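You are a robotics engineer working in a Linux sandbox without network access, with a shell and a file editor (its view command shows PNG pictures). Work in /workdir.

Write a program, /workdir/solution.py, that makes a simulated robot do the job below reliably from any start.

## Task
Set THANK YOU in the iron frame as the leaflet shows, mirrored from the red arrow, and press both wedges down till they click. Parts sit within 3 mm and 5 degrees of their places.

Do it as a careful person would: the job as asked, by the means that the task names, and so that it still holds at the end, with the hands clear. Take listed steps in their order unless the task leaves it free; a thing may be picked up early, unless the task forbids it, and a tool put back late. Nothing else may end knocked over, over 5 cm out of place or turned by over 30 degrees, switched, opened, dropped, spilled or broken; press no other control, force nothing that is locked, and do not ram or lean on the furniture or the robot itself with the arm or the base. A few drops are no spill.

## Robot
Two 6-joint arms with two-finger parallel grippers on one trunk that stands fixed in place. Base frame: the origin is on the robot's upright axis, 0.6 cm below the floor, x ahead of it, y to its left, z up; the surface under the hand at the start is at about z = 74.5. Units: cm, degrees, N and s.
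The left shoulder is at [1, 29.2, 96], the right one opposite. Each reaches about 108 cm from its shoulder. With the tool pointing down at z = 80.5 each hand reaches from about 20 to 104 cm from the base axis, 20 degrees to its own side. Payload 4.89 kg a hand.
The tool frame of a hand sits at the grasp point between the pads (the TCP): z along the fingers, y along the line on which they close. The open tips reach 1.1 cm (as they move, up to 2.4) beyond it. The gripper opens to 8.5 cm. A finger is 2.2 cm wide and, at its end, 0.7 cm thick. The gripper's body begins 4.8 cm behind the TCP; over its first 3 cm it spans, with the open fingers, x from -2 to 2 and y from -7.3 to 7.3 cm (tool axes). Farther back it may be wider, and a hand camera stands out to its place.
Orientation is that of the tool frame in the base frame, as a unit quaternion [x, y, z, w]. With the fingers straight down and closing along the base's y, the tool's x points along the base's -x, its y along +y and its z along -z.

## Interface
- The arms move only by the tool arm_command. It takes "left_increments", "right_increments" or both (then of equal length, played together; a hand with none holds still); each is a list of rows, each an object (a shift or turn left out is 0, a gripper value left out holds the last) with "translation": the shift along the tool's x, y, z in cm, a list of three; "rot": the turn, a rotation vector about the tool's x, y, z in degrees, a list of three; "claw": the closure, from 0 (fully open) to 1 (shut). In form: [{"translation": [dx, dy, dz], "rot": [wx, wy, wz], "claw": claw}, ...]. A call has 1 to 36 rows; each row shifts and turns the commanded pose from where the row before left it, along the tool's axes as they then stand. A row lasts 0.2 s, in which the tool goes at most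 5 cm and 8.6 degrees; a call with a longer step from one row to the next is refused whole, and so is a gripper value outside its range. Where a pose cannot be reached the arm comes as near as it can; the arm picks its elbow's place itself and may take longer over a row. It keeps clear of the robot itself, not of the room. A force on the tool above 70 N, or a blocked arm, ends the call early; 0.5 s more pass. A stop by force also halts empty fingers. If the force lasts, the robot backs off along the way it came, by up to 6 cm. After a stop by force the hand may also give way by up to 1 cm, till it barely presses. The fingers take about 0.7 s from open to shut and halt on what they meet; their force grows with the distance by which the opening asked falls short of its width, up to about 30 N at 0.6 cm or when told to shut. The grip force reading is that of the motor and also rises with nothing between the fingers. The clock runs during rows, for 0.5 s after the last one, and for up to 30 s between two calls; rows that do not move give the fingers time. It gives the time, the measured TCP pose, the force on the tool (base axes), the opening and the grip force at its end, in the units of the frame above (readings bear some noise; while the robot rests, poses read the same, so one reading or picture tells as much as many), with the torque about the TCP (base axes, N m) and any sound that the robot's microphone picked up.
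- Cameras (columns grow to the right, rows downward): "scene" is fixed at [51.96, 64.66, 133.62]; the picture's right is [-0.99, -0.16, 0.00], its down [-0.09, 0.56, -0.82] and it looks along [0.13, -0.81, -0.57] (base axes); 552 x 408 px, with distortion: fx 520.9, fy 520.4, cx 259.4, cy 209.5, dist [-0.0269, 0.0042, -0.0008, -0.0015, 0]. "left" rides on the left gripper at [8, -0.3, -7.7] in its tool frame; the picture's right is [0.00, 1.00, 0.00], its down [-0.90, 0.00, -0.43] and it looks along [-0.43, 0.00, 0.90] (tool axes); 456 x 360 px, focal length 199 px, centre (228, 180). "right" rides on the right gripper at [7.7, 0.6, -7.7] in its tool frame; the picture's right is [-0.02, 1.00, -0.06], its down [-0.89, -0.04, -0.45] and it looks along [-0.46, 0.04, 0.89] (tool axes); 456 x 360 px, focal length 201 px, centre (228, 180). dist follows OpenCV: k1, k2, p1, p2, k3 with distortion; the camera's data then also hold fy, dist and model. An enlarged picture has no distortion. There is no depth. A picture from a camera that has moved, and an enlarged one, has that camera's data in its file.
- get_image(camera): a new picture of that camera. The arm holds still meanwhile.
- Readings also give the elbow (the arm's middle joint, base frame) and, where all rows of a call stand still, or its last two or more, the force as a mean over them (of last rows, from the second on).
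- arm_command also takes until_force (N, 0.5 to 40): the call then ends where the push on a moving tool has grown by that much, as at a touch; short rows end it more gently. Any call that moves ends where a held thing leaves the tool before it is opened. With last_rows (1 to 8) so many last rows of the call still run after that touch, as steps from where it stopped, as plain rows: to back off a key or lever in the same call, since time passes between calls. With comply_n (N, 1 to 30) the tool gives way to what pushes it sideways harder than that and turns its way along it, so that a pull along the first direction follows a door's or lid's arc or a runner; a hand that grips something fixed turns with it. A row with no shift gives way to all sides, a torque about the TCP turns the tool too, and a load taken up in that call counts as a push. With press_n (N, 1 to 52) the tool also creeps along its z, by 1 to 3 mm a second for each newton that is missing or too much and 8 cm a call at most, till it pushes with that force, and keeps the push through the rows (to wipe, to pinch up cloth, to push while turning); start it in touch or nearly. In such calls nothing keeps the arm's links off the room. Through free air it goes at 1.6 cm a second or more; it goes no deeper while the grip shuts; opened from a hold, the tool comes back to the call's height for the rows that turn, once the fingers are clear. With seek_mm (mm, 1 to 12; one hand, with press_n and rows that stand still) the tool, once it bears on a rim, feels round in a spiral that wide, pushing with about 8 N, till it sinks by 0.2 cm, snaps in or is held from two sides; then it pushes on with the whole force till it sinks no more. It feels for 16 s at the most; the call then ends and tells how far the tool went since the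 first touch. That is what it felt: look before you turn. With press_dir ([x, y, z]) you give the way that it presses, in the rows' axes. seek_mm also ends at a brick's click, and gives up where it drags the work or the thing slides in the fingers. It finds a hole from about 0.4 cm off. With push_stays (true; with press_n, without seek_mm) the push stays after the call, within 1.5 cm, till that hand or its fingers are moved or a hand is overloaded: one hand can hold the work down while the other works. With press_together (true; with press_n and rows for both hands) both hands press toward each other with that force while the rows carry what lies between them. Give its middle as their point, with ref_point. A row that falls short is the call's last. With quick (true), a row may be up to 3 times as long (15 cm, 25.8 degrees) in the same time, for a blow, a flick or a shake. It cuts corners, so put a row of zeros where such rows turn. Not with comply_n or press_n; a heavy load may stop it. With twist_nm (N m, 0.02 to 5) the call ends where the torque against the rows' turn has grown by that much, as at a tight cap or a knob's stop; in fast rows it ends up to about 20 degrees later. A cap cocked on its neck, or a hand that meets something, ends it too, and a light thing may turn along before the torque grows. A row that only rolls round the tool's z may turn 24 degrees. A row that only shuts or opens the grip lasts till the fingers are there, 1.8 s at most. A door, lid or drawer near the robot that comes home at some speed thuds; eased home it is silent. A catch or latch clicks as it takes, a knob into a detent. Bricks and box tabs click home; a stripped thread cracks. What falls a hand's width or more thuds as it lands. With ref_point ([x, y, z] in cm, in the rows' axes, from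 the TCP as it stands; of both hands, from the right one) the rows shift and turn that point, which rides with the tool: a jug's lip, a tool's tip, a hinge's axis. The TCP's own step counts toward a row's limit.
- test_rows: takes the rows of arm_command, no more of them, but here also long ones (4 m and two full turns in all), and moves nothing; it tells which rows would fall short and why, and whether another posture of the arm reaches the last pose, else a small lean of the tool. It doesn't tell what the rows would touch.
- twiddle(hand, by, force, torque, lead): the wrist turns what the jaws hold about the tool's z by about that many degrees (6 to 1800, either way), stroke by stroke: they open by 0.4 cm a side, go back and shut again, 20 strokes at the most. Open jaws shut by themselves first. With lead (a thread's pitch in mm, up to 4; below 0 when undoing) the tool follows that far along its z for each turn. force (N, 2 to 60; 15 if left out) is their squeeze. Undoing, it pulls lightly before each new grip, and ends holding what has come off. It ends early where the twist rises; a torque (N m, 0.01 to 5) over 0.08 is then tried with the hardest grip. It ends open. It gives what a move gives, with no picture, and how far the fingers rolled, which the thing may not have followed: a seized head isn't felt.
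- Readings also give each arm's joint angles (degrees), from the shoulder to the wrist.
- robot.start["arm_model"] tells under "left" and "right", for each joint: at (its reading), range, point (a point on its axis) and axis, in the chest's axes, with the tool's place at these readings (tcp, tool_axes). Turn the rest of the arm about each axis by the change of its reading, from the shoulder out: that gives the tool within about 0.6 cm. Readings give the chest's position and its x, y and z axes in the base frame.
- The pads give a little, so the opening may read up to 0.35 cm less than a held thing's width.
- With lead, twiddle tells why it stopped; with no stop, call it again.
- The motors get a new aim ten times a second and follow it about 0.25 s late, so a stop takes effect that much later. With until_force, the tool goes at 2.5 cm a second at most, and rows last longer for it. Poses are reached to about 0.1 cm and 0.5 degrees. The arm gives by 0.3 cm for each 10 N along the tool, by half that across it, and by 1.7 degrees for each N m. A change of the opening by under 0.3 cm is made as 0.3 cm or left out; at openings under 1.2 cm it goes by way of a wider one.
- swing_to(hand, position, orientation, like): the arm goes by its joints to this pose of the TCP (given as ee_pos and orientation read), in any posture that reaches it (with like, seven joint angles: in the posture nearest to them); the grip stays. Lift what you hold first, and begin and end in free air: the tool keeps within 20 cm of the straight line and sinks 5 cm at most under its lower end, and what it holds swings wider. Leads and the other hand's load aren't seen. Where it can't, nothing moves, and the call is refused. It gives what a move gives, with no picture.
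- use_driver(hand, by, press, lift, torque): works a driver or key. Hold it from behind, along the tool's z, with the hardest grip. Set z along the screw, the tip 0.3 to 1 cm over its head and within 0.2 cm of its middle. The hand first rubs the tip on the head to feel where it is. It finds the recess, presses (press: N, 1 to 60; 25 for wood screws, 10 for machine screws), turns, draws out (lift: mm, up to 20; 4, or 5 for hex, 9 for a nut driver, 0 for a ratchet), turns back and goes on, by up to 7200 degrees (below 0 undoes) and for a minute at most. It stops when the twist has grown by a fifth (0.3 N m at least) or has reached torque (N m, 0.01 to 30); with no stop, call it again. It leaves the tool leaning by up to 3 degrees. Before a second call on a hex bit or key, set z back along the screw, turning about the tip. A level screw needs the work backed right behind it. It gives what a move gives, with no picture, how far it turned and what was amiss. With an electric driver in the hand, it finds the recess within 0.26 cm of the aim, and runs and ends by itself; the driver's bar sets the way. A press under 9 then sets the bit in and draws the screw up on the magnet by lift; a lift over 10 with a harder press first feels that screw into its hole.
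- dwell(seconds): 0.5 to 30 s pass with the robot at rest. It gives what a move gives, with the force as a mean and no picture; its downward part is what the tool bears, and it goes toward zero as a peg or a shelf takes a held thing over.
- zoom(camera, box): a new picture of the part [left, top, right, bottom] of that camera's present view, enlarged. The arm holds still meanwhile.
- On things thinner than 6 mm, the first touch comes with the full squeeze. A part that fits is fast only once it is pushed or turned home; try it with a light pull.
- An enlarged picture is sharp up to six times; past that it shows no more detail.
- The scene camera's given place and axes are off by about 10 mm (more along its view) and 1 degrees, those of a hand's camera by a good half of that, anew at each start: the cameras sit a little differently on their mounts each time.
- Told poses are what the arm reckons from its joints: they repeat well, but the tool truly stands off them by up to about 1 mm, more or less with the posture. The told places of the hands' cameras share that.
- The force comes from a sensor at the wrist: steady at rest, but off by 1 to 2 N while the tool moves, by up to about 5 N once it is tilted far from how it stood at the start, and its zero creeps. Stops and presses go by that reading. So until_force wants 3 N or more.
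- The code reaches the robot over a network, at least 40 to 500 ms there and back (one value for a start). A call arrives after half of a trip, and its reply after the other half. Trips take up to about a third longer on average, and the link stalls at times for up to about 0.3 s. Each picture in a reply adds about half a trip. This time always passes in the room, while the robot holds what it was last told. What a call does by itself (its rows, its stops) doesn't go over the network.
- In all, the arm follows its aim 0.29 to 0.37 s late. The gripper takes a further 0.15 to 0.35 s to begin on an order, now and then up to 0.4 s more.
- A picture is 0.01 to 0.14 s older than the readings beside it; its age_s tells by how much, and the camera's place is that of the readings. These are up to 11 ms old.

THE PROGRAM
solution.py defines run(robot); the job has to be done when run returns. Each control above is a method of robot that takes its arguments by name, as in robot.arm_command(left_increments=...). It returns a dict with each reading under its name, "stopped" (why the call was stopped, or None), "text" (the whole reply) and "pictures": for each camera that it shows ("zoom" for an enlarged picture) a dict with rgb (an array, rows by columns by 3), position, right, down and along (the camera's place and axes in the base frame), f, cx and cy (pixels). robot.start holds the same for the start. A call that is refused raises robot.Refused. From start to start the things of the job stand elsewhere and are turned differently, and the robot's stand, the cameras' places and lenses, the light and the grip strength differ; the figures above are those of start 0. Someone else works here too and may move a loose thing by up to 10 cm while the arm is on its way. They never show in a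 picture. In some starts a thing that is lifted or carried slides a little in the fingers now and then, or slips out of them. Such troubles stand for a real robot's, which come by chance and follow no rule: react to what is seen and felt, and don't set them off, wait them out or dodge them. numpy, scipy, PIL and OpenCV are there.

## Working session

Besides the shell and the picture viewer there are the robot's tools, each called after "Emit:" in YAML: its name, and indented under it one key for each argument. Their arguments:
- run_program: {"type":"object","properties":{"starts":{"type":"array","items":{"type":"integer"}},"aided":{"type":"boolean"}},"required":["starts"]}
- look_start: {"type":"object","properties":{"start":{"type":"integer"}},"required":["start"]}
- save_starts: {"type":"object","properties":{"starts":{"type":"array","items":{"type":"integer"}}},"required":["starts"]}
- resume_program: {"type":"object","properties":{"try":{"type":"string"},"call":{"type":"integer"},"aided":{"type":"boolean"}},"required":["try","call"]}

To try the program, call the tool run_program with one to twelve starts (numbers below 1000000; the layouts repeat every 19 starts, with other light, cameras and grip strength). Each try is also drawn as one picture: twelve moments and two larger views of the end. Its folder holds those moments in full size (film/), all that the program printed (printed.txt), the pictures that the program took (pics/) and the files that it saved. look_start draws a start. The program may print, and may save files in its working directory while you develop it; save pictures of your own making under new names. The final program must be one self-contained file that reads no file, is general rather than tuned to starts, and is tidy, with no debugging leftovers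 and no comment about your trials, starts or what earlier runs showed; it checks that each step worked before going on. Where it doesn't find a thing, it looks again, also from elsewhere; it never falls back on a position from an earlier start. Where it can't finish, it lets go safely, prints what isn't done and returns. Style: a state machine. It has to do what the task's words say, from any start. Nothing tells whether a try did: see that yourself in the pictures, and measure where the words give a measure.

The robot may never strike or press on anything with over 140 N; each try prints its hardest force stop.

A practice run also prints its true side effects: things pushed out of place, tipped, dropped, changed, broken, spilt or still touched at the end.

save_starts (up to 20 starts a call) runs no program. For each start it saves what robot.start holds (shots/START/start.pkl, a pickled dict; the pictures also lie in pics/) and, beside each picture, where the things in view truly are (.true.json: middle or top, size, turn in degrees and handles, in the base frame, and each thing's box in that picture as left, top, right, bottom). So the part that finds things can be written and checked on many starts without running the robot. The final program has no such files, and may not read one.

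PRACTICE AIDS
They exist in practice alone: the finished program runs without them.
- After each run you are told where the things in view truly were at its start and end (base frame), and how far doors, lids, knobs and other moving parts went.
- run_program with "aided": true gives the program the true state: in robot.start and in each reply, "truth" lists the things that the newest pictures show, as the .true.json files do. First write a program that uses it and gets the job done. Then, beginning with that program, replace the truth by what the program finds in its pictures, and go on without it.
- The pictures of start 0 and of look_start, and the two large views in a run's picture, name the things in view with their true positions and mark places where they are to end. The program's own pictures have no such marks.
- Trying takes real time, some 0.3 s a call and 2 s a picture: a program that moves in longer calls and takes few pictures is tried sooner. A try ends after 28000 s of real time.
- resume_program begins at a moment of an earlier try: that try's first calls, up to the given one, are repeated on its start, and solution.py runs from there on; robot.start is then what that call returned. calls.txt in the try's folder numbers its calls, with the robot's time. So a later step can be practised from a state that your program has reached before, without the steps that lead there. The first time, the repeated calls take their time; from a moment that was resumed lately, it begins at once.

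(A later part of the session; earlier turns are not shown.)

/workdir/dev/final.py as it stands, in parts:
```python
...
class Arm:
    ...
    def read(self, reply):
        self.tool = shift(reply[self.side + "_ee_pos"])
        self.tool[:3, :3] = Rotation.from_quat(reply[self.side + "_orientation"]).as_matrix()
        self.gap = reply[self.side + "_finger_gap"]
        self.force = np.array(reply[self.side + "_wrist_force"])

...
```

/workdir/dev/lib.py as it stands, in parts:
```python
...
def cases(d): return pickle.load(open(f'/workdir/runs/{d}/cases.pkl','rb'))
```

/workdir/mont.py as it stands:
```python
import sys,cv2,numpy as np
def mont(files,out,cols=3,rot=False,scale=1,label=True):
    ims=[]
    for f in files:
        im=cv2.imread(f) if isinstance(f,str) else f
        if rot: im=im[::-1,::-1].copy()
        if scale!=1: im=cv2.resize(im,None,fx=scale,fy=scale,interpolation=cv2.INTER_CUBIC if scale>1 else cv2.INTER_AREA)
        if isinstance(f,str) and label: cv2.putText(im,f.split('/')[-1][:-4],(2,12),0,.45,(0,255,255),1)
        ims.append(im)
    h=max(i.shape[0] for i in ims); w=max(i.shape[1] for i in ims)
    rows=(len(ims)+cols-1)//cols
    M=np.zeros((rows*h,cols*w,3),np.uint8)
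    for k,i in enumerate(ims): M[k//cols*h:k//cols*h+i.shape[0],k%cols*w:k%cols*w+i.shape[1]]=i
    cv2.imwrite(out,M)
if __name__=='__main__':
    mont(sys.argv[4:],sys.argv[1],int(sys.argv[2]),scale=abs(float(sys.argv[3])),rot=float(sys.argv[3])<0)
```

```bash
cd /workdir && cat dev/src/5_plan.py
```

```text
# ------------------------------------------------------------------------------------------------
# Planning

PICK_PLAY, RELEASE_PLAY = 1.0, 0.5  # how much wider than a part the fingers open
HOVER = 4.5                         # how far back from a grasp the hand stops to look
CARRY_HEIGHT = 4.8                  # of a carried part's lowest corner over the board
TIP_MARGIN = 0.18                   # between the fingertips and the frame
AMPLE_ROOM = 1.4                    # round the hand
FULL_DEPTH, MIDDLE_DEPTH, LEAST_DEPTH = (0.1, 0.0), (-0.2, 0.6), (-0.45, 2.0)  # tips past a part's middle, cost
REGRASP_COST = 3.0
HAND_SPHERES = np.array([(0.0, 4.3, -4.3, 3.2), (0.0, -4.3, -4.3, 3.2), (0.0, 0.0, -9.0, 4.8), (0.0, 0.0, -13.5, 5.0),
                         (0.0, 0.0, -18.0, 5.2), (8.8, 0.0, -9.5, 4.0), (5.0, 0.0, -11.0, 3.5)])

Grasps = namedtuple("Grasps", "tools widths costs")  # the tool's poses in the part's axes
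Plan = namedtuple("Plan", "cost arm part grasp width goal slot")  # with no slot, the goal is on the board


@lru_cache(maxsize=None)
def all_grasps(kind, scale):
    """Grasps across either pair of side faces, from all round, more or less deep and off the middle."""
    entries = []
    for yaw, pitch, (depth, cost), aside in itertools.product(
            range(0, 360, 90), range(0, 360, 15), (FULL_DEPTH, MIDDLE_DEPTH, LEAST_DEPTH), (0.0, -0.45, 0.45)):
        width = 2 * scale * part_shape(kind).half[int(yaw % 180 == 0)]
        tool = hand_pose(np.zeros(3), yaw, pitch) @ shift([aside, 0.0, depth - tip_reach(width)])
        entries.append((tool, width, cost + 0.5 * abs(aside)))
    return Grasps(*map(np.array, zip(*entries)))


@lru_cache(maxsize=64)
def hand_spheres(gap, play):
    """Rows of (x, y, z, radius) in the tool's axes that cover the hand as it shuts by `play` to `gap`."""
    rows = []
    for back, half_width, thickness in ((0.0, 1.12, 0.75), (0.6, 0.85, 1.4), (1.2, 1.12, 0.8), (1.4, 0.85, 1.45),
                                        (2.4, 1.1, 1.6), (4.2, 1.7, 3.8)):
        for x, y in itertools.product(np.linspace(-1, 1, 5), np.linspace(0, 1, 4)):
            if abs(x) == 1 or y == 1:
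                rows += [(x * half_width, side * (gap / 2 + y * (thickness + play / 2)), tip_reach(gap) - back, 0.0)
                         for side in (1, -1)]
    return np.vstack([rows, HAND_SPHERES])


def carry_all(poses, points):
    return points @ poses[:, :3, :3].transpose(0, 2, 1) + poses[:, None, :3, 3]


class Bench:
    """What is known about the things on the table, and the moves that are possible among them."""

    def __init__(self, arms):
        self.arms = arms
        self.frame = self.board = self.leaflet = None
        self.loose = []
        self.seated = {}  # slot: the part's pose in the frame's axes

    def seated_parts(self):
        return [Part(slot.kind, self.frame.pose @ pose, self.frame.scale) for slot, pose in self.seated.items()]

    def others(self, part=None):
        return [other for other in self.loose if other is not part] + self.seated_parts()

    def forget(self, part):
        self.loose = [other for other in self.loose if other is not part]

    def is_seated(self, part, slot, proud=0.0):
        """Whether the part sits in the slot, or stands in it at most `proud` too high."""
        seat = self.frame.seat(slot)
        x, y, z = carry(inverse(seat.pose), part.position)
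        return (part.kind == slot.kind and abs(x) < 0.25 and abs(y) < 0.2 and -0.25 < z < 0.2 + proud
                and part.angle_to(seat.pose) < 4.0 + 8.0 * proud)

    def carried(self, part):
        """The pose of the part straight above where it is, at the height for carrying."""
        rise = self.board.corners()[:, 2].max() + CARRY_HEIGHT - part.box().corners()[:, 2].min()
        return shift(UP * max(rise, 1.0)) @ part.pose

    def obstacles(self, arm, part=None, with_frame=True):
        table = Box(self.board.pose @ shift(-UP * (self.board.half[2] + 50.0)), np.array([200.0, 200.0, 50.0]))
        boxes = [table, self.board] + [other.box() for other in self.others(part)] + [self.frame.box()] * with_frame
        boxes.append(Box(self.leaflet.pose, self.leaflet.half + 0.4))
        return boxes + [Box(other.rest @ shift([3.0, 0.0, -17.0]), np.array([11.0, 10.0, 20.0]))
                        for other in self.arms if other is not arm]

    @staticmethod
    def clearance(arm, tools, spheres, obstacles):
        """For each tool pose, the room between the hand or wrist and the obstacles; -1 if out of reach."""
        spare, wrist, joint = arm.posture(tools)
        points = np.concatenate([carry_all(tools, spheres[:, :3]), wrist[:, None], joint[:, None]], axis=1)
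        radii = np.append(spheres[:, 3], (7.0, 7.0))
        middles = points.mean(axis=0)
        spreads, lows = length(points - middles).max(axis=0) + radii, points[..., 2].min(axis=0) - radii
        room = np.full(len(tools), AMPLE_ROOM)
        for box in obstacles:
            near = (box.distance(middles) < spreads + AMPLE_ROOM) & (lows < box.corners()[:, 2].max() + AMPLE_ROOM)
            if near.any():
                room = np.minimum(room, (box.distance(points[:, near]) - radii[near]).min(axis=1))
        return np.where(spare > 0, room, -1.0)

    def route(self, arm, goal, load=None):
        """Poses that lead the hand, with the part `load` in it, to the goal through free air; or None."""
        if self.leaflet is None:
            return [goal]
        spheres = hand_spheres(arm.gap, 0.0)
        if load:
            spheres = np.vstack([spheres, at_height(carry(inverse(arm.tool), load.box().corners()), 0.0)])
        obstacles = self.obstacles(arm)
        ends = self.clearance(arm, np.array([arm.aim, goal]), spheres, obstacles)
        for rise in (0.0, 5.0, 12.0, 24.0):
            detour = shift(rise * (UP - 0.4 * self.board.pose[:3, 1]))
            stations = [arm.within_reach(detour @ end) for end in (arm.aim, goal) if rise] + [goal]
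            poses = [pose for leg in zip([arm.aim] + stations, stations) for pose in arm.path(*leg, 2.0)]
            if self.clearance(arm, np.array(poses), spheres, obstacles).min() > max(ends.min() - 0.2, 0.0):
                return stations
        return None

    def drop_heights(self, tools, width):
        """How far over its seat the part has to be let go so that the fingertips stay off the frame."""
        tips = np.array([[-1.1, 0.0, tip_reach(width)], [1.1, 0.0, tip_reach(width)]])
        return np.maximum(self.frame.position[2] + TIP_MARGIN - carry_all(tools, tips)[..., 2].min(axis=1), 0.0)

    def grasp_costs(self, part, pose, grasps, in_frame=False):
        """For each arm and grasp, the cost of taking or leaving the part at this pose; infinite if impossible."""
        costs = np.full((len(self.arms), len(grasps.tools)), np.inf)
        tools = pose @ grasps.tools
        lean = np.degrees(np.arccos(np.clip(-tools[:, 2, 2], -1.0, 1.0)))
        for width in set(grasps.widths):
            chosen = np.flatnonzero((grasps.widths == width) & (lean < 62.0))
            base, low = grasps.costs[chosen] + (lean[chosen] / 30.0) ** 2, tools[chosen]
            if in_frame:
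                drop = self.drop_heights(low, width)
                low[:, 2, 3] += drop
                fits = (drop < 0.62) & (lean[chosen] < 35.0) & (np.abs(grasps.tools[chosen, 1, 1]) > 0.9)
                base += np.where(fits, 4.0 * drop ** 2 + (lean[chosen] / 20.0) ** 4, np.inf)
            if not np.isfinite(base).any():
                continue
            spheres = hand_spheres(width, RELEASE_PLAY if in_frame else PICK_PLAY)
            for index, arm in enumerate(self.arms):
                obstacles = self.obstacles(arm, part, with_frame=not in_frame)
                ways = (low, low @ shift(-UP * 1.5), low @ shift(-UP * HOVER), shift(UP * (CARRY_HEIGHT + 1.0)) @ low)
                room = np.min([self.clearance(arm, way, spheres, obstacles) for way in ways], axis=0)
                spare, _, joint = arm.posture(low)
                total = (base + 4.0 * np.maximum(0.55 - room, 0.0) + 0.3 * np.maximum(4.0 - spare, 0.0)
                         + length(joint - arm.base) / 60.0)
                costs[index, chosen] = np.where(room > 0.08, total, np.inf)
        return costs

    def free_spots(self, part):
        """A few places on the board with room to set the part down: near it, and within both arms' reach."""
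        half = self.board.half
        points = carry(self.board.pose, [(x, y, half[2]) for x in np.arange(4.0 - half[0], half[0] - 4.0)
                                         for y in np.arange(4.0 - half[1], half[1] - 4.0)])
        room = np.min([thing.box().plan_distance(points) for thing in self.others(part) + [self.frame]], axis=0)
        room -= length(part.box().half)
        points, cramp = points[room > 0.5], 8.0 * np.maximum(3.5 - room[room > 0.5], 0.0)
        spots = []
        for costs in (length(points - self.frame.position) + 0.5 * length(points - part.position),
                      2.0 * np.max([length(points - arm.base) for arm in self.arms], axis=0)) * 2:
            spots += [point for point in points[np.argsort(costs + cramp)]
                      if all(length(point - spot) > 7.0 for spot in spots)][:1]
        return spots

    def stops(self, part, faces, grasps):
        """Poses in which the part could be set down on the board, and the grasps' costs there."""
        poses, costs = [], [np.zeros((0, len(self.arms), len(grasps.tools)))]
        for (rank, spot), face, yaw in itertools.product(enumerate(self.free_spots(part)), faces, range(0, 360, 45)):
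            poses.append(placed(self.frame.pose, spot) @ turn(z=yaw) @ resting(part.kind, part.scale, face))
            costs.append(self.grasp_costs(part, poses[-1], grasps)[None] + 0.1 * rank)
        return poses, np.concatenate(costs)

    def plan(self, part, slot):
        """The first move on the cheapest way into the slot (with no slot: to any free place), or None."""
        grasps = all_grasps(part.kind, part.scale)
        start = self.grasp_costs(part, part.pose, grasps)
        if slot:
            poses = self.frame.seat(slot).twins()
            costs = np.array([self.grasp_costs(part, pose, grasps, in_frame=True) for pose in poses])
        else:
            poses, costs = self.stops(part, UPRIGHT + SIDEWAYS * (tilt(part.pose) > 45.0), grasps)
        useful = grasps.costs == MIDDLE_DEPTH[1]
        for row in (*start, *costs.min(axis=0, initial=np.inf), *(start + costs).min(axis=0, initial=np.inf)):
            useful[np.argsort(row)[:12]] = True
        grasps, start, costs = Grasps(*(field[useful] for field in grasps)), start[:, useful], costs[..., useful]
        ends = len(poses)
        for faces, enough in ((UPRIGHT, 2.0 * REGRASP_COST), (SIDEWAYS, np.inf), (None, np.inf)):
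            remaining = np.where(np.arange(len(poses)) < ends, 0.0, np.inf)
            for _ in range(3):
                onward = (costs + remaining[:, None, None]).min(axis=0)
                remaining[ends:] = REGRASP_COST + (costs[ends:] + onward).min(axis=(1, 2))
            totals = start + costs + remaining[:, None, None]
            if totals.min(initial=np.inf) < enough or faces is None or np.isinf(start).all():
                break
            more_poses, more_costs = self.stops(part, faces, grasps)
            poses, costs = poses + more_poses, np.concatenate([costs, more_costs])
        if np.isinf(totals).all():
            return None
        goal, arm, grasp = np.unravel_index(totals.argmin(), totals.shape)
        return Plan(totals.min(), self.arms[arm], part, grasps.tools[grasp], grasps.widths[grasp], poses[goal],
                    slot if goal < ends else None)

    def next_move(self, parts, slot):
        """A move that clears the slot, brings one of the parts nearer to it, or makes room to take one; or None."""
        def nearness(other, thing):
            return thing.box().distance(other.world(other.shape.edges.points)).min()

        seat = self.frame.seat(slot)
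        in_the_way = [other for other in self.loose if other not in parts and nearness(other, seat) < 0.8]
        neighbours = [other for other in self.loose if other not in parts and other.kind not in SPARES
                      and nearness(other, parts[0]) < 3.0]
        for movers, goal in ((in_the_way, None), (parts, slot), (neighbours, None)):
            plans = [plan for plan in (self.plan(part, goal) for part in movers) if plan]
            if plans:
                return min(plans, key=lambda plan: plan.cost - 10.0 * (nearness(plan.part, seat) < 0.8))
        return None

    def plan_set_down(self, plan):
        """The plan changed to end on the board, for a part that is already in the hand; or None."""
        poses, costs = self.stops(plan.part, UPRIGHT + SIDEWAYS + UPSIDE_DOWN, only(plan))
        costs = costs[:, self.arms.index(plan.arm), 0]
        return plan._replace(goal=poses[costs.argmin()], slot=None) if np.isfinite(costs).any() else None


def only(plan):
    return Grasps(plan.grasp[None], np.array([plan.width]), np.zeros(1))
```

```bash
cd /workdir && cat dev/src/6_job.py
```

```text
# ------------------------------------------------------------------------------------------------
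# The job

TABLE_Z = 74.5                    # roughly; only the first search for the frame goes by it
TOUCH = 4.0                       # force that counts as a touch
PRESS_FORCES = (25.0, 40.0, 52.0)
WEDGE_PROUD = 0.8                 # how high a wedge may stand before it is pressed
MOST_TRIES, MOST_SETBACKS = 12, 30
SIDES_TO_LOOK_FROM = ((-45, -15), (45, -15), (0, 5), (-120, -20), (120, -20), (0, -35), (160, -25), (-85, 0), (85, 0))


def patch(pose, half_x, half_y):
    return Box(pose, np.array([half_x, half_y, 0.0]))


class Job:
    """The state machine. Each state is a method that returns the next one, or None at the end."""

    def __init__(self, robot):
        self.arms = [Arm(robot, "right"), Arm(robot, "left")]
        self.bench = Bench(self.arms)
        self.plan = None
        self.holding = False
        self.doubt = None       # a place where things are not as they were thought to be
        self.proofread = False  # whether the frame was inspected since its last change
        self.clicked = set()
        self.tries = Counter()

    def run(self):
        state = self.find_frame
        while state:
            try:
                state = state()
            except Setback as setback:
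                print(f"Setback in {state.__name__}: {setback}")
                if state == self.give_up:
                    return
                state = self.give_up if self.exhausted("setbacks", MOST_SETBACKS) else self.recover

    def exhausted(self, what, most):
        self.tries[what] += 1
        return self.tries[what] > most

    # -- Moving and looking

    def held(self):
        return self.plan.part.moved(self.arm.tool @ inverse(self.plan.grasp)) if self.holding else None

    def travel(self, goal, gap=None):
        route = self.bench.route(self.arm, goal, self.held())
        if route is None:
            raise Setback(f"the {self.arm.side} hand has no clear way")
        self.arm.move(*route, gap=gap)

    def use(self, arm):
        """Makes this arm the working one (None: neither), and rests the other."""
        for other in sorted(self.arms, key=lambda other: other is not self.arm):
            if other is not arm and length(other.position - other.rest[:3, 3]) > 1.0:
                self.arm = other
                self.travel(other.rest)
        self.arm = arm or self.arm

    def arm_for(self, point):
        if self.holding:
            return self.arm
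        return min(self.arms, key=lambda arm: length(point - arm.base) - 10.0 * (arm is self.arm))

    def look_from(self, area, distance, yaw, pitch, aside=0.0):
        """A view of the area, or None if the hand cannot get there; `yaw` counts from the frame's y axis."""
        frame = self.bench.frame
        target = area.pose[:3, 3] + aside * frame.pose[:3, 0]
        tool = self.arm.vantage(target, distance, bearing(frame.pose[:3, 1]) + yaw, pitch)
        route = self.bench.route(self.arm, tool, self.held())
        if route is None:
            return None
        self.arm.move(*route, gap=None if self.holding else FULL_GAP)
        return self.arm.look(area).without([self.held().box().corners()] if self.holding else [])

    def views_of(self, area, distance, pitch, spread=35.0):
        self.use(self.arm_for(area.pose[:3, 3]))
        views = (self.look_from(area, distance, yaw, pitch) for yaw in (-spread, spread, 0.0))
        views = list(itertools.islice(filter(None, views), 2))
        if len(views) < 2:
            raise Setback("there is no place to look from")
        return views

    def track_frame(self, views):
        """Measures where the frame is now, also if it was moved."""
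        bench, last = self.bench, self.bench.frame
        for moved in (False, True):
            if moved:
                yaws = bearing(last.pose[:3, 0]) + np.arange(-60.0, 61.0, 4.0)
                bench.frame = match_frame(views[0], last.position, 13.0, yaws, [last.scale])
            covers = [part.box().corners() for part in bench.others() + [self.held()] if part]
            bench.frame = fit(bench.frame, [view.without(covers) for view in views], FAR_REACHES, RESTING_POSE)
            if bench.frame.quality > 0.6:
                return
        bench.frame = last
        raise Setback("the frame is not where it was")

    def measure_grasp(self, view):
        """Measures how the part sits between the fingers now."""
        tool, part = self.arm.tool, self.held()
        if abs(self.arm.gap - self.plan.width) > 0.4:
            raise Setback(f"the {part.kind} has slipped")
        rated = {}
        for x, z, pitch in itertools.product((0.0, -0.6, 0.6), (0.0, 0.6), (0.0, -20.0, 20.0)):
            guess = placed(turn(*tool[:3, 1] * pitch) @ part.pose, part.position + tool[:3, :3] @ (x, 0.0, z))
            found = fit(part.moved(guess), [view], FAR_REACHES, HELD_POSE, tool[:3, :3])
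            rated[found] = mismatch(found, isolated(view, found, self.bench.others()))
            if rated[found] < GOOD_MATCH:
                break
        found = min(rated, key=rated.get)
        if rated[found] > FAIR_MATCH:
            raise Setback(f"the part in the hand does not look like the {part.kind}")
        self.plan = self.plan._replace(grasp=inverse(found.pose) @ tool)

    def identify(self, point):
        """Looks at a spot from more and more sides, until it is clear which part lies there, and how."""
        bench, scale = self.bench, self.bench.frame.scale
        planes = grounds(bench.board, bench.frame, point)
        missing = set(WIDTHS) - {WEDGE} - {part.kind for part in bench.others()}
        guesses = [*resting_guesses(WIDTHS, UPRIGHT, planes, scale),
                   *resting_guesses([WEDGE], SIDEWAYS + UPSIDE_DOWN, planes, scale)]
        toppled = list(resting_guesses(sorted(missing), SIDEWAYS + UPSIDE_DOWN, planes, scale))
        self.use(self.arm_for(point))
        views, part, wrong = [], None, 1.0
        for view in filter(None, (self.look_from(patch(shift(point), 4.5, 4.5), 26.0, *side) for side in SIDES_TO_LOOK_FROM)):
            views.append(view)
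            if len(views) < 2:
                continue
            part, wrong, lead = recognise(views, point, guesses, bench.others())
            if wrong > GOOD_MATCH and toppled:
                guesses, toppled = guesses + toppled, []
                part, wrong, lead = recognise(views, point, guesses, bench.others())
            if (wrong < GOOD_MATCH and lead > CLEAR_LEAD) or wrong > 2 * FAIR_MATCH or len(views) == 5:
                break
        return part if wrong < FAIR_MATCH else None

    def take_stock(self, views, area):
        """Brings the list of loose parts up to date within the area."""
        bench = self.bench
        spots = Spots([view.without([bench.leaflet.corners()[1::2]]) for view in views], area, bench.board, bench.frame)
        bench.loose = [part for part in bench.loose if not spots.lacks(part)]
        for part in bench.others():
            spots.tick_off(part.box())
        while (point := spots.plainest()) is not None:
            part = self.identify(point)
            if part and all(length(part.position - other.position) > 1.2 for other in bench.others()):
                bench.loose.append(part)
                spots.tick_off(part.box())
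            else:
                spots.tick_off(patch(shift(point), 2.0, 2.0))

    def over_board(self, point):
        """The board's axes at the height of the parts' middles, over this point."""
        board = self.bench.board
        return placed(board.pose, np.append(point[:2], board.pose[2, 3] + 1.6))

    def let_go(self, play):
        """Opens the fingers a little and draws the hand back."""
        self.arm.open_to(self.arm.gap + play)
        self.holding = False
        self.arm.move(self.arm.aim @ shift(-UP * HOVER), step=1.5)

    # -- States

    def find_frame(self):
        for arm, x, y in ((self.arms[0], 48, -12), (self.arms[1], 48, 12), (self.arms[0], 40, -40), (self.arms[1], 40, 40)):
            self.use(arm)
            arm.move(hand_pose([x, y, 113.0], 0.0, 5.0), gap=FULL_GAP)
            ahead = np.array([x + 17.0, y, TABLE_Z + 2.0])
            guess = match_frame(arm.look(patch(shift(ahead), 30.0, 55.0)), ahead, (25.0, 42.0), range(0, 180, 6), [1.0])
            if guess.quality < 0.3:
                continue
            arm.move(arm.vantage(guess.position, 40.0, arm.heading(guess.position), 5.0))
            view = arm.look(patch(guess.pose, 14.0, 10.5))
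            frame = fit_frame_afresh(view, guess, (0.9, 0.95, 1.0, 1.05, 1.1))
            self.bench.frame = turned_to_arrow(view, frame) if frame.quality > 0.5 else None
            if self.bench.frame:
                return self.calibrate
        raise Setback("the frame with its red arrow is not to be seen")

    def calibrate(self):
        """Views of the frame from several places tell its size and how each camera sits on its hand."""
        bench = self.bench
        for index, arm in enumerate(sorted(self.arms, key=lambda arm: length(arm.base - bench.frame.position))):
            self.use(arm)
            arm.offset, sightings = np.eye(4), []
            for station in ((42, 0, -10), (24, 0, -15, 11), (24, 0, -15, -11), (30, -85, 0), (22, 0, 20), (22, 85, 0)):
                view = self.look_from(patch(bench.frame.pose, 12.5, 8.5), *station)
                frame = fit_frame_afresh(view, bench.frame)
                if frame.quality > 0.6:
                    sightings.append((view, frame))
            if len(sightings) < 5:
                raise Setback("the frame is not where it was")
            arm.offset, bench.frame, misses = solve_hand_eye(sightings, scale_known=index > 0)
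            if misses.max() > 0.4:
                raise Setback("the views of the frame disagree")
            arm.white = np.median([iron_colour(*sighting) for sighting in sightings], axis=0)
        return self.survey

    def survey(self):
        bench = self.bench
        areas = [patch(bench.frame.pose @ shift([x, 0.0, 0.0]), 19.0, 22.0) for x in (-27.0, 0.0, 27.0)]
        near, middle, far = areas[::-1 if self.arm.side == "right" else 1]
        views = self.views_of(near, 40.0, -8.0) + self.views_of(middle, 40.0, -8.0)
        behind = patch(bench.frame.pose @ shift([0.0, 24.0, 9.0]) @ turn(x=90.0 - LEAFLET_LEAN), 34.0, 18.0)
        leaflet_views = self.views_of(behind, 42.0, -30.0, spread=20.0)
        views += self.views_of(far, 40.0, -8.0)
        self.track_frame(self.views_of(patch(bench.frame.pose, 22.0, 18.0), 36.0, -8.0))
        bench.board = find_board(views, bench.frame)
        bench.leaflet = bench.board and find_leaflet(leaflet_views, bench.board)
        if bench.leaflet is None:
            raise Setback("the board or the leaflet is not to be seen")
        self.take_stock(views, patch(self.over_board(bench.board.pose[:3, 3]), *bench.board.half[:2] + 4.0))
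        return self.choose

    def choose(self):
        """Decides on the next step, in the leaflet's order."""
        bench = self.bench
        if any(slot.kind == WEDGE and slot not in self.clicked for slot in bench.seated):
            return self.press
        slot = next((slot for slot in SLOTS if slot not in bench.seated), None)
        if not self.proofread and (slot is None or (slot.kind == WEDGE and not self.clicked)):
            return self.inspect
        if slot is None:
            return self.finish
        for part in bench.loose:
            if bench.is_seated(part, slot, WEDGE_PROUD * (slot.kind == WEDGE)):
                bench.forget(part)
                bench.seated[slot] = inverse(bench.frame.pose) @ part.pose
                return self.choose
        if self.exhausted(slot, MOST_TRIES):
            return self.give_up
        parts = [part for part in bench.loose if part.kind == slot.kind]
        if not parts:
            return self.search
        self.plan = bench.next_move(parts, slot)
        if self.plan is None:
            self.doubt = parts[0].position
            raise Setback(f"there is no way to take the {slot.kind}")
        return self.pick

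    def search(self):
        """Looks over the board and its surroundings until the next part turns up."""
        bench = self.bench
        kind = next(slot.kind for slot in SLOTS if slot not in bench.seated)
        if self.exhausted(("search", kind), 3):
            return self.give_up
        if self.tries["search", kind] > 1:
            bench.loose = []
        for x, y in itertools.product((-1.0, 0.0, 1.0), (-0.9, 0.9)):
            middle = self.over_board(carry(bench.board.pose, bench.board.half * (x, y, 0.0)))
            self.take_stock(self.views_of(patch(middle, 23.0, 21.0), 42.0, -12.0), patch(middle, 19.0, 16.0))
            if self.tries["search", kind] == 1 and any(part.kind == kind for part in bench.loose):
                break
        return self.choose

    def pick(self):
        bench, (_, arm, known, grasp, width, _, _) = self.bench, self.plan
        self.use(arm)
        self.doubt = known.position
        self.travel(known.pose @ grasp @ shift(-UP * HOVER), gap=width + PICK_PLAY)
        view = arm.look(patch(shift(known.position), 4.0, 4.0))
        part = fit_resting(known, [isolated(view, known, bench.others(known))], FAR_REACHES)
        if (mismatch(part, isolated(view, part, bench.others(known))) > FAIR_MATCH
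                or length(part.position - known.position) > 0.6 or part.angle_to(known.pose) > 6.0):
            raise Setback(f"the {known.kind} does not lie as it did")
        tool = part.pose @ grasp
        arm.move(tool @ shift(-UP * 2.6), step=1.5)
        if arm.feel(tool[:3, 3] - arm.position, TOUCH + 1.0, step=0.25) and length(tool[:3, 3] - arm.position) > 0.3:
            raise Setback(f"the fingers met something beside the {part.kind}")
        arm.open_to(0.0)
        if abs(arm.gap - width) > 0.35:
            raise Setback(f"the fingers did not close on the {part.kind} as expected")
        bench.forget(known)
        self.plan, self.holding = self.plan._replace(part=part, grasp=inverse(part.pose) @ arm.tool), True
        arm.move(bench.carried(part) @ grasp, step=1.5)
        return self.bring if self.plan.slot else self.set_down

    def set_down(self):
        """Puts the part on the board, from where it can be taken in a better way or by the other hand."""
        bench, (_, arm, part, grasp, _, goal, _) = self.bench, self.plan
        self.doubt = goal[:3, 3]
        self.travel(bench.carried(part.moved(goal)) @ grasp)
        with contextlib.suppress(Setback):
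            self.measure_grasp(arm.look(Box(self.held().pose, part.box().half + 0.7)))
        if abs(arm.gap - self.plan.width) > 0.4:
            raise Setback(f"the {part.kind} has slipped")
        arm.move(shift(UP * 3.0) @ goal @ self.plan.grasp, step=1.5)
        if arm.feel(-UP * 2.2, TOUCH + 1.0, step=0.3):
            raise Setback(f"the {part.kind} met something over the board")
        arm.feel(-UP * 1.1, TOUCH, step=0.1)
        bench.loose.append(part.moved(goal))
        self.let_go(PICK_PLAY)
        return self.choose

    def seat(self):
        """The pose that the held part is to have in the frame."""
        twins = self.bench.frame.seat(self.plan.slot).twins()
        return max(twins, key=lambda twin: twin[:3, 0] @ self.plan.goal[:3, 0])

    def bring(self):
        """Carries the part over its row, and sees there how the frame lies and how the part is held."""
        bench, arm = self.bench, self.arm
        above = shift(-5.0 * bench.frame.pose[:3, 0]) @ bench.carried(self.plan.part.moved(self.seat()))
        self.travel(arm.within_reach(above @ self.plan.grasp))
        self.doubt = self.seat()[:3, 3]
        self.measure_grasp(arm.look(Box(self.held().pose, self.held().box().half + 0.7)))
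        self.track_frame([arm.look(patch(bench.frame.pose, 13.0, 9.0))])
        if np.isinf(bench.grasp_costs(self.plan.part, self.seat(), only(self.plan), in_frame=True)[self.arms.index(arm), 0]):
            raise Setback(f"the {self.plan.part.kind} cannot be put in as it is held")
        return self.insert

    def insert(self):
        """Lowers the part into its channel, short of its neighbour, and slides it up to that."""
        bench, arm, slot = self.bench, self.arm, self.plan.slot
        depth = CHANNEL_DEPTH * bench.frame.scale
        short, clear = (0.0, 0.9) if slot.kind == WEDGE else (0.55, 0.35)

        def entry():
            return shift(UP * (depth + clear) - short * bench.frame.pose[:3, 0]) @ self.seat() @ self.plan.grasp

        def height():
            return self.held().position[2] - bench.frame.position[2]

        self.proofread = False
        arm.move(shift(UP * 1.6) @ entry())
        for _ in range(4):
            if arm.feel(entry()[:3, 3] - arm.aim[:3, 3], 2 * TOUCH, step=0.4) and height() > depth + clear + 0.2:
                raise Setback("something is in the way over the frame")
            view = arm.look(Box(self.held().pose, np.array([5.0, 5.0, 1.3])))
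            self.measure_grasp(view)
            self.track_frame([view])
            if length(entry()[:3, 3] - arm.position) > 1.0:
                raise Setback("the frame or the part in the hand has shifted")
            arm.settle(entry())
            drop = bench.drop_heights((self.seat() @ self.plan.grasp)[None], self.plan.width)[0]
            if not arm.feel(-UP * (height() - drop), TOUCH, step=0.1) or height() < depth - 0.3:
                break
        else:
            raise Setback(f"the {slot.kind} does not enter its channel")
        if short:
            along = bench.frame.pose[:3, 0]
            arm.feel(along * (along @ (self.seat()[:3, 3] - self.held().position) + PLAY), TOUCH + 1.0, step=0.1)
        self.let_go(RELEASE_PLAY)
        return self.check_seat

    def check_seat(self):
        bench, slot = self.bench, self.plan.slot
        seat = bench.frame.seat(slot)
        view = isolated(self.arm.look(patch(seat.pose, 4.5, 4.0)), seat, bench.others())
        part = fit(seat, [view], FAR_REACHES, ANY_POSE)
        if mismatch(part, view) > FAIR_MATCH or not bench.is_seated(part, slot, WEDGE_PROUD * (slot.kind == WEDGE)):
            raise Setback(f"the {slot.kind} does not seem to sit in its place")
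        bench.seated[slot] = inverse(bench.frame.pose) @ part.pose
        self.doubt = None
        return self.choose

    def press(self):
        """Presses a wedge home with the shut fingers, harder and harder until it clicks."""
        bench = self.bench
        slot = next(slot for slot in bench.seated if slot.kind == WEDGE and slot not in self.clicked)
        if self.exhausted(("press", slot), 3):
            return self.give_up
        self.use(self.arm_for(bench.frame.seat(slot).position))
        arm, self.doubt, self.proofread = self.arm, bench.frame.seat(slot).position, False

        def over_wedge(rise):
            point = bench.frame.seat(slot).world([-0.45, 0.0, 1.1]) + UP * (tip_reach(0.0) + rise)
            tools = [hand_pose(point, bearing(bench.frame.pose[:3, 0]) + yaw) for yaw in (0, 180)]
            return max(tools, key=lambda tool: tool[:3, 0] @ arm.tool[:3, 0])

        self.travel(over_wedge(4.0), gap=0.0)
        self.track_frame([arm.look(patch(bench.frame.pose, 13.0, 9.0))])
        arm.move(over_wedge(4.0), over_wedge(WEDGE_PROUD + 0.6), step=2.0)
        if not arm.feel(-UP * (WEDGE_PROUD + 1.1), TOUCH):
            raise Setback("the fingers find no wedge to press")
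        for force in PRESS_FORCES:
            if "click" in arm.command([arm.aim] * 8, press_n=force)["text"]:
                self.clicked.add(slot)
                break
        arm.move(over_wedge(5.0), step=1.5)
        if slot not in self.clicked:
            raise Setback("the wedge did not click")
        return self.choose

    def inspect(self):
        """Checks all that is in the frame; what is amiss, and all after it in its row, counts as loose again."""
        bench = self.bench
        self.track_frame(views := self.views_of(patch(bench.frame.pose, 11.5, 8.0), 30.0, -8.0))
        parts, self.proofread = bench.seated_parts(), True
        for slot, known in zip(list(bench.seated), parts):
            others = [other for other in parts if other is not known]
            alone = [isolated(view, known, others) for view in views]
            part = fit(bench.frame.seat(slot), alone, FAR_REACHES[1:], ANY_POSE)
            if np.mean([mismatch(part, view) for view in alone]) > FAIR_MATCH or not bench.is_seated(part, slot):
                bench.seated = {other: pose for other, pose in bench.seated.items() if other.y != slot.y or other.x > slot.x}
                self.doubt, self.proofread = known.position, False
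                raise Setback(f"the {slot.kind} does not seem to sit in its place")
        return self.choose

    def recover(self):
        """Gets the hand clear, looks again where something went wrong, and frees the hand."""
        bench, arm = self.bench, self.arm
        arm.aim = arm.tool
        if bench.leaflet is None:
            return self.give_up if self.exhausted("starts", 3) else self.find_frame
        places = [] if self.doubt is None else [self.doubt]
        if self.holding:
            arm.command([arm.aim] * 4)
            if arm.gap < 1.0:
                places.append(self.held().position)
                self.holding = False
        self.get_clear()
        self.track_frame(self.views_of(patch(bench.frame.pose, 22.0, 18.0), 36.0, -8.0))
        for place in places:
            bench.loose = [part for part in bench.loose if length((part.position - place)[:2]) > 5.0]
            middle = self.over_board(place)
            self.take_stock(self.views_of(patch(middle, 18.0, 18.0), 38.0, -12.0), patch(middle, 13.0, 13.0))
        self.doubt = None
        if not self.holding:
            return self.choose
        self.plan = self.plan._replace(width=arm.gap)
        plan = bench.plan_set_down(self.plan)
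        if plan is None:
            return self.give_up
        self.plan = plan
        return self.set_down

    def get_clear(self):
        """Lifts the hand out from among the parts, letting go of whatever it was not meant to hold."""
        arm = self.arm
        rise = self.bench.frame.position[2] + 7.0 - arm.position[2]
        if rise > 2.0 and not self.holding:
            arm.open_to(arm.gap + RELEASE_PLAY * (arm.claw == 1.0))
            arm.move(arm.aim @ shift(-UP * 2.0), step=1.0)
        if rise > 0.0:
            arm.move(arm.within_reach(shift(UP * rise) @ arm.aim), step=1.5)

    def finish(self):
        self.use(None)
        print("THANK YOU is set, and both wedges have clicked.")

    def give_up(self):
        undone = [slot.kind for slot in SLOTS if slot not in self.bench.seated]
        print(f"Not done. Not in the frame: {', '.join(undone) or 'nothing'}; wedges that clicked: {len(self.clicked)} of 2.")
        if self.holding:
            self.arm.feel(-UP * (self.held().position[2] - self.bench.board.pose[2, 3]), TOUCH, step=0.3)
            self.let_go(PICK_PLAY)
        if self.bench.leaflet is not None:
            self.get_clear()
        self.use(None)


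def run(robot):
    Job(robot).run()
```

```bash
cd /workdir && cat dev/debug.py dev/lib.py dev/cases.py
```

```text
# ---- development instrumentation
import pickle, sys, time, os
np.set_printoptions(suppress=True, linewidth=200, precision=2)
_LOG = []
def log(*a):
    _LOG[0].write(' '.join(('%.3f' % x if isinstance(x, (float, np.floating)) else str(x)) for x in a) + '\n'); _LOG[0].flush()
class Recorder:
    def __init__(s, robot): s.r, s.Refused, s.start, s.calls, s.t, s.pics = robot, robot.Refused, robot.start, [], 0, 0
    def __getattr__(s, n):
        def f(**k):
            try: r = getattr(s.r, n)(**k)
            except s.Refused as e: s.calls.append((n, k, str(e))); raise
            s.t = r.get('t', s.t); s.pics += n == 'zoom'
            s.calls.append((n, k, {**r, 'pictures': {c: {a: b for a, b in p.items() if a != 'rgb'} for c, p in r['pictures'].items()}}))
            extra = {a: b for a, b in r.items() if not a.startswith(('left', 'right', 'chest')) and a not in ('t', 'text', 'pictures', 'truth') and b}
            if extra: log('      #%d' % len(s.calls), str(extra)[:110])
            return r
        return f
def instrument(job, rec):
    G = globals()
    def wrap(obj, name, after=None, before=None):
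        orig = obj[name] if isinstance(obj, dict) else getattr(obj, name)
        def f(*a, **k):
            if before: before(*a, **k)
            r = orig(*a, **k)
            if after: after(r, *a, **k)
            return r
        f.__name__ = name
        if isinstance(obj, dict): obj[name] = f
        else: setattr(obj, name, f)
    for n in 'find_frame calibrate survey search pick set_down bring insert check_seat press inspect recover finish give_up'.split():
        def b(n=n):
            p = job.plan
            log('[%s] #%d t=%.0f pic=%d cpu=%.0f' % (n, len(rec.calls), rec.t, rec.pics, time.process_time()), *((p.part.kind, p.arm.side, p.cost, 'slot' if p.slot else 'STOP', p.part.position, p.grasp[:3, 3], turn_vector(inverse(HAND_DOWN) @ p.grasp)) if n == 'pick' else ()))
        wrap(job, n, before=b)
    def mm(r, part, view):
        c = sys._getframe(2).f_code.co_name
        if c != 'recognise':
            log('    mismatch', c, part.kind, float(r), 'q', float(part.quality), 'pic', rec.pics, 'in frame', carry(inverse(job.bench.frame.pose), part.position))
        if 'HOOK' in G: G['HOOK'](c, part, view, r, rec.pics)
    wrap(G, 'mismatch', mm)
    wrap(G, 'recognise', lambda r, v, p, g, o: log('    recognise', len(v), r[0].kind, float(r[1]), float(r[2]), r[0].position, 'tilt %.0f' % tilt(r[0].pose), 'pic', rec.pics))
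    wrap(G, 'solve_hand_eye', lambda r, *a, **k: log('    handeye', r[0][:3, 3], turn_vector(r[0]), r[1].position, float(bearing(r[1].pose[:3, 0])), float(r[1].scale * 19.5), r[2] * 10))
    S = {}
    wrap(job, 'track_frame', lambda r, *a, **k: log('    frame q', float(job.bench.frame.quality), 'moved', carry(inverse(S['f'].pose), job.bench.frame.position), float(turn_vector(inverse(S['f'].pose) @ job.bench.frame.pose)[2]), 'pic', rec.pics), lambda *a, **k: S.update(f=job.bench.frame))
    def grasp(r, *a, **k):
        a, b = inverse(S['g']), inverse(job.plan.grasp)
        log('    grasp change', b[:3, 3] - a[:3, 3], turn_vector(b @ inverse(a)), 'gap %.2f/%.2f' % (job.arm.gap, job.plan.width))
    wrap(job, 'measure_grasp', grasp, lambda *a, **k: S.update(g=job.plan.grasp))
    def seated(r, part, slot, *a):
        if part.kind == slot.kind:
            e = min((inverse(t) @ part.pose for t in job.bench.frame.seat(slot).twins()), key=lambda e: -e[0, 0])
            if length(e[:3, 3]) < 3: log('    seated', part.kind, r, e[:3, 3], turn_vector(e))
    wrap(job.bench, 'is_seated', seated)
    for arm in job.arms:
        def rel(arm=arm): return carry(inverse(job.seat()), job.held().position) if job.holding and job.plan.slot else ''
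        wrap(arm, 'feel', lambda r, way, *a, arm=arm, rel=rel, **k: log('    feel', r, 'way %.2f went %.2f' % (length(way), length(arm.position - S['p'])), 'F', arm.force, rel()), lambda *a, arm=arm, **k: S.update(p=arm.position.copy()))
        wrap(arm, 'settle', lambda r, goal, arm=arm: log('    settle', len(rec.calls) - S['n'], (inverse(goal) @ arm.tool)[:3, 3], turn_vector(inverse(goal) @ arm.tool)), lambda g: S.update(n=len(rec.calls)))
    G['print'] = lambda *a: (sys.stdout.write(' '.join(map(str, a))[:150] + '\n'), log('PRINT', *a))
def run(robot, name='log.txt'):
    _LOG[:] = [open(name, 'w')]
    rec = Recorder(robot); job = Job(rec); instrument(job, rec); globals()['JOB'] = job
    try: job.run()
    finally:
        if name == 'log.txt': pickle.dump((robot.start, rec.calls), open('record.pkl', 'wb'))
import os
os.environ.setdefault('OMP_NUM_THREADS','1'); os.environ.setdefault('OPENBLAS_NUM_THREADS','1')
import glob,pickle,time,sys,json
sys.path.insert(0,'/workdir')
for _f in sorted(glob.glob('/workdir/dev/src/[0-9]*.py')):
    exec(compile(open(_f).read(),_f,'exec'))
from mont import mont
np.set_printoptions(suppress=True,linewidth=200,precision=2)
def load(s):
    f=sorted(glob.glob(f'/workdir/runs/*_start{s}/data.pkl'))[-1]
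    return pickle.load(open(f,'rb'))
def V(d):
    rgb=cv2.GaussianBlur(d['rgb'].astype(np.float32),(0,0),0.8)
    h,w=rgb.shape[:2]
    return View(rgb,d['pose'],d['f'],d['centre'],d['white'],np.unpackbits(d['seen'])[:h*w].reshape(h,w))
def bgr(v): return np.clip(v.rgb,0,255).astype(np.uint8)[...,::-1].copy()
def kind_of(t):
    n=t['name']
    if n.startswith('letter'): return n.split()[1].upper()
    if 'sprig' in n: return 'sprig'
    if 'wedge' in n: return 'wedge'
def draw(im,v,thing,col=(0,0,255),k=1):
    p,n,r=v.visible_outline(thing)
    for q in v.project(p) if len(p) else []:
        x,y=np.round((q+.5)*k-.5).astype(int)
        if 0<=x<im.shape[1] and 0<=y<im.shape[0]: im[y,x]=col
    return im
DS=[1,3,4,5,7,9,12,16,21,24]
def truths(D):
    TT={}
    for d in D['cal']+[x['over'] for c,T,st in D['scan'] for x in st]:
        for t in d['truth']: TT[t['name'],tuple(t['centre'])]=t
    return list(TT.values())
exec(open('/workdir/dev/replay.py').read())
def CV(d):
    v=V({**d,'rgb':cv2.imread(d['file'][0])[...,::-1]}); v.n=d['file'][1]; return v
def cases(d): return pickle.load(open(f'/workdir/runs/{d}/cases.pkl','rb'))
# python3 dev/cases.py RUN_DIR SOURCE.py : replays a run with the source it ran with, and saves the inputs of the vision steps
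import os,sys
os.environ['OMP_NUM_THREADS']='1'
import glob,pickle
exec(compile(open(sys.argv[2]).read(),sys.argv[2],'exec'))
exec(open('/workdir/dev/replay.py').read())
CASES=[]; RP=Replay(sys.argv[1],int(sys.argv[3]) if len(sys.argv)>3 else 10**9)
_look=Arm.look
def look(s,b):
    v=_look(s,b); PICS[id(v.rgb)]=(RP.files[RP.p-1],RP.p); return v
PICS={}; Arm.look=look
def pk(v): return dict(file=PICS[id(v.rgb)],pose=v.pose,f=v.f,centre=v.centre,white=v.white,seen=np.packbits(v.seen))
_ff=fit_frame_afresh
def fit_frame_afresh(v,g,*a):
    r=_ff(v,g,*a); CASES.append(dict(c='afresh',views=[pk(v)],guess=g,args=a,r=r)); return r
_tf=Job.track_frame
def tf(s,views,*a,**k):
    CASES.append(dict(c='track',by=sys._getframe(2).f_code.co_name,views=[pk(v) for v in views],guess=s.bench.frame,others=[p for p in s.bench.others()+[s.held()] if p],r=None)); c=CASES[-1]; _tf(s,views,*a,**k); c['r']=s.bench.frame
Job.track_frame=tf
def HOOK(c,part,view,r,n): c=='recognise' or CASES.append(dict(c=c,views=[pk(view)],part=part,r=r,tool=JOB.arm.tool,frame=JOB.bench.frame,others=JOB.bench.others()))
_rc=recognise
def recognise(v,p,g,o):
    r=_rc(v,p,g,o); CASES.append(dict(c='recognise',views=[pk(x) for x in v],point=p,others=o,r=r,part=r[0],frame=JOB.bench.frame,board=JOB.bench.board)); return r
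try: run(RP,'/workdir/tmp/replay_log.txt')
except End: pass
pickle.dump(CASES,open(sys.argv[1]+'/cases.pkl','wb'))
```

```bash
cd /workdir && cat dev/replay.py; cat mont.py; ls runs/010_start9 runs/010_start9/film | head -30; python3 - <<'E'
exec(open('dev/lib.py').read())
for r in ('010_start7','010_start9'):
    C=cases(r); print(Counter(c['c'] for c in C))
E
head -60 runs/010_start9/log.txt | cut -c1-170
```

```text
# usage: exec after lib.py; replay(dir, upto) runs the job against the recorded replies
exec(compile(open('/workdir/dev/debug.py').read(),'/workdir/dev/debug.py','exec'))
class End(BaseException): pass
class Replay:
    class Refused(Exception): pass
    def __init__(s,d,upto):
        s.start,s.calls=pickle.load(open(d+'/record.pkl','rb')); s.i=s.p=0; s.upto=min(upto,len(s.calls))
        s.files=sorted(glob.glob(d+'/pics/*_zoom.png'),key=lambda f:int(f.split('/')[-1].split('_')[0]))
    def __getattr__(s,n):
        def f(**k):
            if s.i>=s.upto: raise End
            m,_,r=s.calls[s.i]
            if m!=n: sys.stdout.write(f'diverged at {s.i} {m} {n}\n'); raise End
            s.i+=1
            if isinstance(r,str): raise s.Refused(r)
            if n=='zoom':
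                r={**r,'pictures':{'zoom':{**r['pictures']['zoom'],'rgb':cv2.imread(s.files[s.p])[...,::-1].copy()}}}; s.p+=1
            return r
        return f
def replay(d,upto=10**9):
    try: run(Replay(d,upto),'/workdir/tmp/replay_log.txt')
    except End: pass
def lay(v):
    l=v.layers; return (np.dstack([80/255*(1-v.seen),l[...,1]*.6+l[...,0],l[...,0]])*255*(.5+.5*v.seen[...,None])).clip(0,255).astype(np.uint8)
def over(v,thing,text=''):
    im=bgr(v); im[v.seen==0]=(im[v.seen==0]*.6+(50,0,0)).astype(np.uint8)
    p,n,r=v.visible_outline(thing)
    for q in v.project(p) if len(p) else []: cv2.circle(im,tuple(np.round(q).astype(int)),1,(0,0,255),-1)
    cv2.putText(im,text,(2,16),0,.55,(0,255,255),2); return im
import sys,cv2,numpy as np
def mont(files,out,cols=3,rot=False,scale=1,label=True):
    ims=[]
    for f in files:
        im=cv2.imread(f) if isinstance(f,str) else f
        if rot: im=im[::-1,::-1].copy()
        if scale!=1: im=cv2.resize(im,None,fx=scale,fy=scale,interpolation=cv2.INTER_CUBIC if scale>1 else cv2.INTER_AREA)
        if isinstance(f,str) and label: cv2.putText(im,f.split('/')[-1][:-4],(2,12),0,.45,(0,255,255),1)
        ims.append(im)
    h=max(i.shape[0] for i in ims); w=max(i.shape[1] for i in ims)
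    rows=(len(ims)+cols-1)//cols
    M=np.zeros((rows*h,cols*w,3),np.uint8)
    for k,i in enumerate(ims): M[k//cols*h:k//cols*h+i.shape[0],k%cols*w:k%cols*w+i.shape[1]]=i
    cv2.imwrite(out,M)
if __name__=='__main__':
    mont(sys.argv[4:],sys.argv[1],int(sys.argv[2]),scale=abs(float(sys.argv[3])),rot=float(sys.argv[3])<0)
runs/010_start9:
calls.txt
cases.pkl
film
film.png
log.txt
pics
printed.txt
record.pkl
solution.py

runs/010_start9/film:
00_0s.png
01_113s.png
02_264s.png
03_661s.png
04_1119s.png
05_1535s.png
06_2370s.png
07_3129s.png
08_3893s.png
09_4867s.png
10_5692s.png
11_7006s.png
Counter({'afresh': 28})
Counter({'recognise': 893, 'track': 16, 'afresh': 13, 'measure_grasp': 12, 'pick': 8, 'check_seat': 4})
[find_frame] #0 t=0 pic=0 cpu=1
      #1 {"left joints allow a turn about the tool's z of": [170.0, -170.0]}
      #2 {"right joints allow a turn about the tool's z of": [150.0, -190.0]}
      #4 {"right joints allow a turn about the tool's z of": [170.0, -170.0]}
[calibrate] #5 t=8 pic=2 cpu=1
      #6 {"right joints allow a turn about the tool's z of": [170.0, -170.0]}
      #7 {"left joints allow a turn about the tool's z of": [200.0, -150.0]}
      #9 {"left joints allow a turn about the tool's z of": [200.0, -140.0]}
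      #11 {"left joints allow a turn about the tool's z of": [180.0, -160.0]}
      #13 {"left joints allow a turn about the tool's z of": [100.0, -240.0]}
      #15 {"left joints allow a turn about the tool's z of": [190.0, -160.0]}
      #17 {"left joints allow a turn about the tool's z of": [270.0, -70.0]}
    handeye [-0.33  0.41 -0.33] [ 0.06  0.1  -0.04] [62.28 10.22 76.37] -87.578 18.562 [0.06 0.13 0.05 0.13 0.12 0.14]
      #19 {"left joints allow a turn about the tool's z of": [170.0, -170.0]}
      #20 {"right joints allow a turn about the tool's z of": [130.0, -210.0]}
      #22 {"right joints allow a turn about the tool's z of": [150.0, -200.0]}
      #24 {"right joints allow a turn about the tool's z of": [130.0, -210.0]}
      #26 {"right joints allow a turn about the tool's z of": [50.0, -290.0]}
      #28 {"right joints allow a turn about the tool's z of": [150.0, -200.0]}
      #30 {"right joints allow a turn about the tool's z of": [230.0, -120.0]}
    handeye [-0.25 -1.19 -0.3 ] [ 0.22 -0.2  -0.08] [62.31 10.19 76.31] -87.598 18.562 [0.12 1.17 0.27 0.81 0.1  0.28]
[survey] #31 t=67 pic=14 cpu=2
      #32 {"right joints allow a turn about the tool's z of": [120.0, -220.0]}
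      #34 {"right joints allow a turn about the tool's z of": [200.0, -140.0]}
      #36 {"right joints allow a turn about the tool's z of": [170.0, -170.0]}
      #37 {"left joints allow a turn about the tool's z of": [150.0, -190.0]}
      #39 {"left joints allow a turn about the tool's z of": [240.0, -110.0]}
      #41 {"left joints allow a turn about the tool's z of": [170.0, -180.0]}
      #43 {"left joints allow a turn about the tool's z of": [220.0, -120.0]}
      #45 {"left joints allow a turn about the tool's z of": [120.0, -220.0]}
      #47 {"left joints allow a turn about the tool's z of": [210.0, -130.0]}
      #49 {"left joints allow a turn about the tool's z of": [160.0, -190.0]}
      #51 {"left joints allow a turn about the tool's z of": [240.0, -110.0]}
    frame q 0.884 moved [-0.04 -0.04  0.09] 0.062 pic 24
      #53 {"left joints allow a turn about the tool's z of": [170.0, -170.0]}
      #54 {"right joints allow a turn about the tool's z of": [110.0, -230.0]}
      #56 {"right joints allow a turn about the tool's z of": [220.0, -130.0]}
    recognise 2 O 0.042 0.094 [ 69.64 -19.06  75.76] tilt 0 pic 26
      #58 {"right joints allow a turn about the tool's z of": [170.0, -170.0]}
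      #59 {"left joints allow a turn about the tool's z of": [110.0, -230.0]}
      #61 {"left joints allow a turn about the tool's z of": [220.0, -120.0]}
    recognise 2 A 0.036 0.269 [53.13 36.3  75.78] tilt 0 pic 28
      #63 {"left joints allow a turn about the tool's z of": [130.0, -210.0]}
      #65 {"left joints allow a turn about the tool's z of": [240.0, -110.0]}
    recognise 2 K 0.050 0.231 [72.32 17.05 75.81] tilt 0 pic 30
      #67 {"left joints allow a turn about the tool's z of": [160.0, -180.0]}
      #69 {"left joints allow a turn about the tool's z of": [260.0, -90.0]}
    recognise 2 E 0.030 0.141 [62.94 -5.7  75.86] tilt 0 pic 32
      #71 {"left joints allow a turn about the tool's z of": [130.0, -220.0]}
      #73 {"left joints allow a turn about the tool's z of": [230.0, -110.0]}
    recognise 2 L 0.065 0.243 [69.26 26.43 75.82] tilt 0 pic 34
      #75 {"left joints allow a turn about the tool's z of": [170.0, -170.0]}
      #76 {"right joints allow a turn about the tool's z of": [100.0, -240.0]}
      #78 {"right joints allow a turn about the tool's z of": [210.0, -130.0]}
    recognise 2 T 0.025 0.119 [ 54.33 -12.16  75.77] tilt 0 pic 36
      #80 {"right joints allow a turn about the tool's z of": [170.0, -170.0]}
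      #81 {"left joints allow a turn about the tool's z of": [110.0, -230.0]}
      #83 {"left joints allow a turn about the tool's z of": [230.0, -110.0]}
    recognise 2 Y 0.050 0.218 [45.39 31.29 75.45] tilt 27 pic 38
      #85 {"left joints allow a turn about the tool's z of": [170.0, -170.0]}
```

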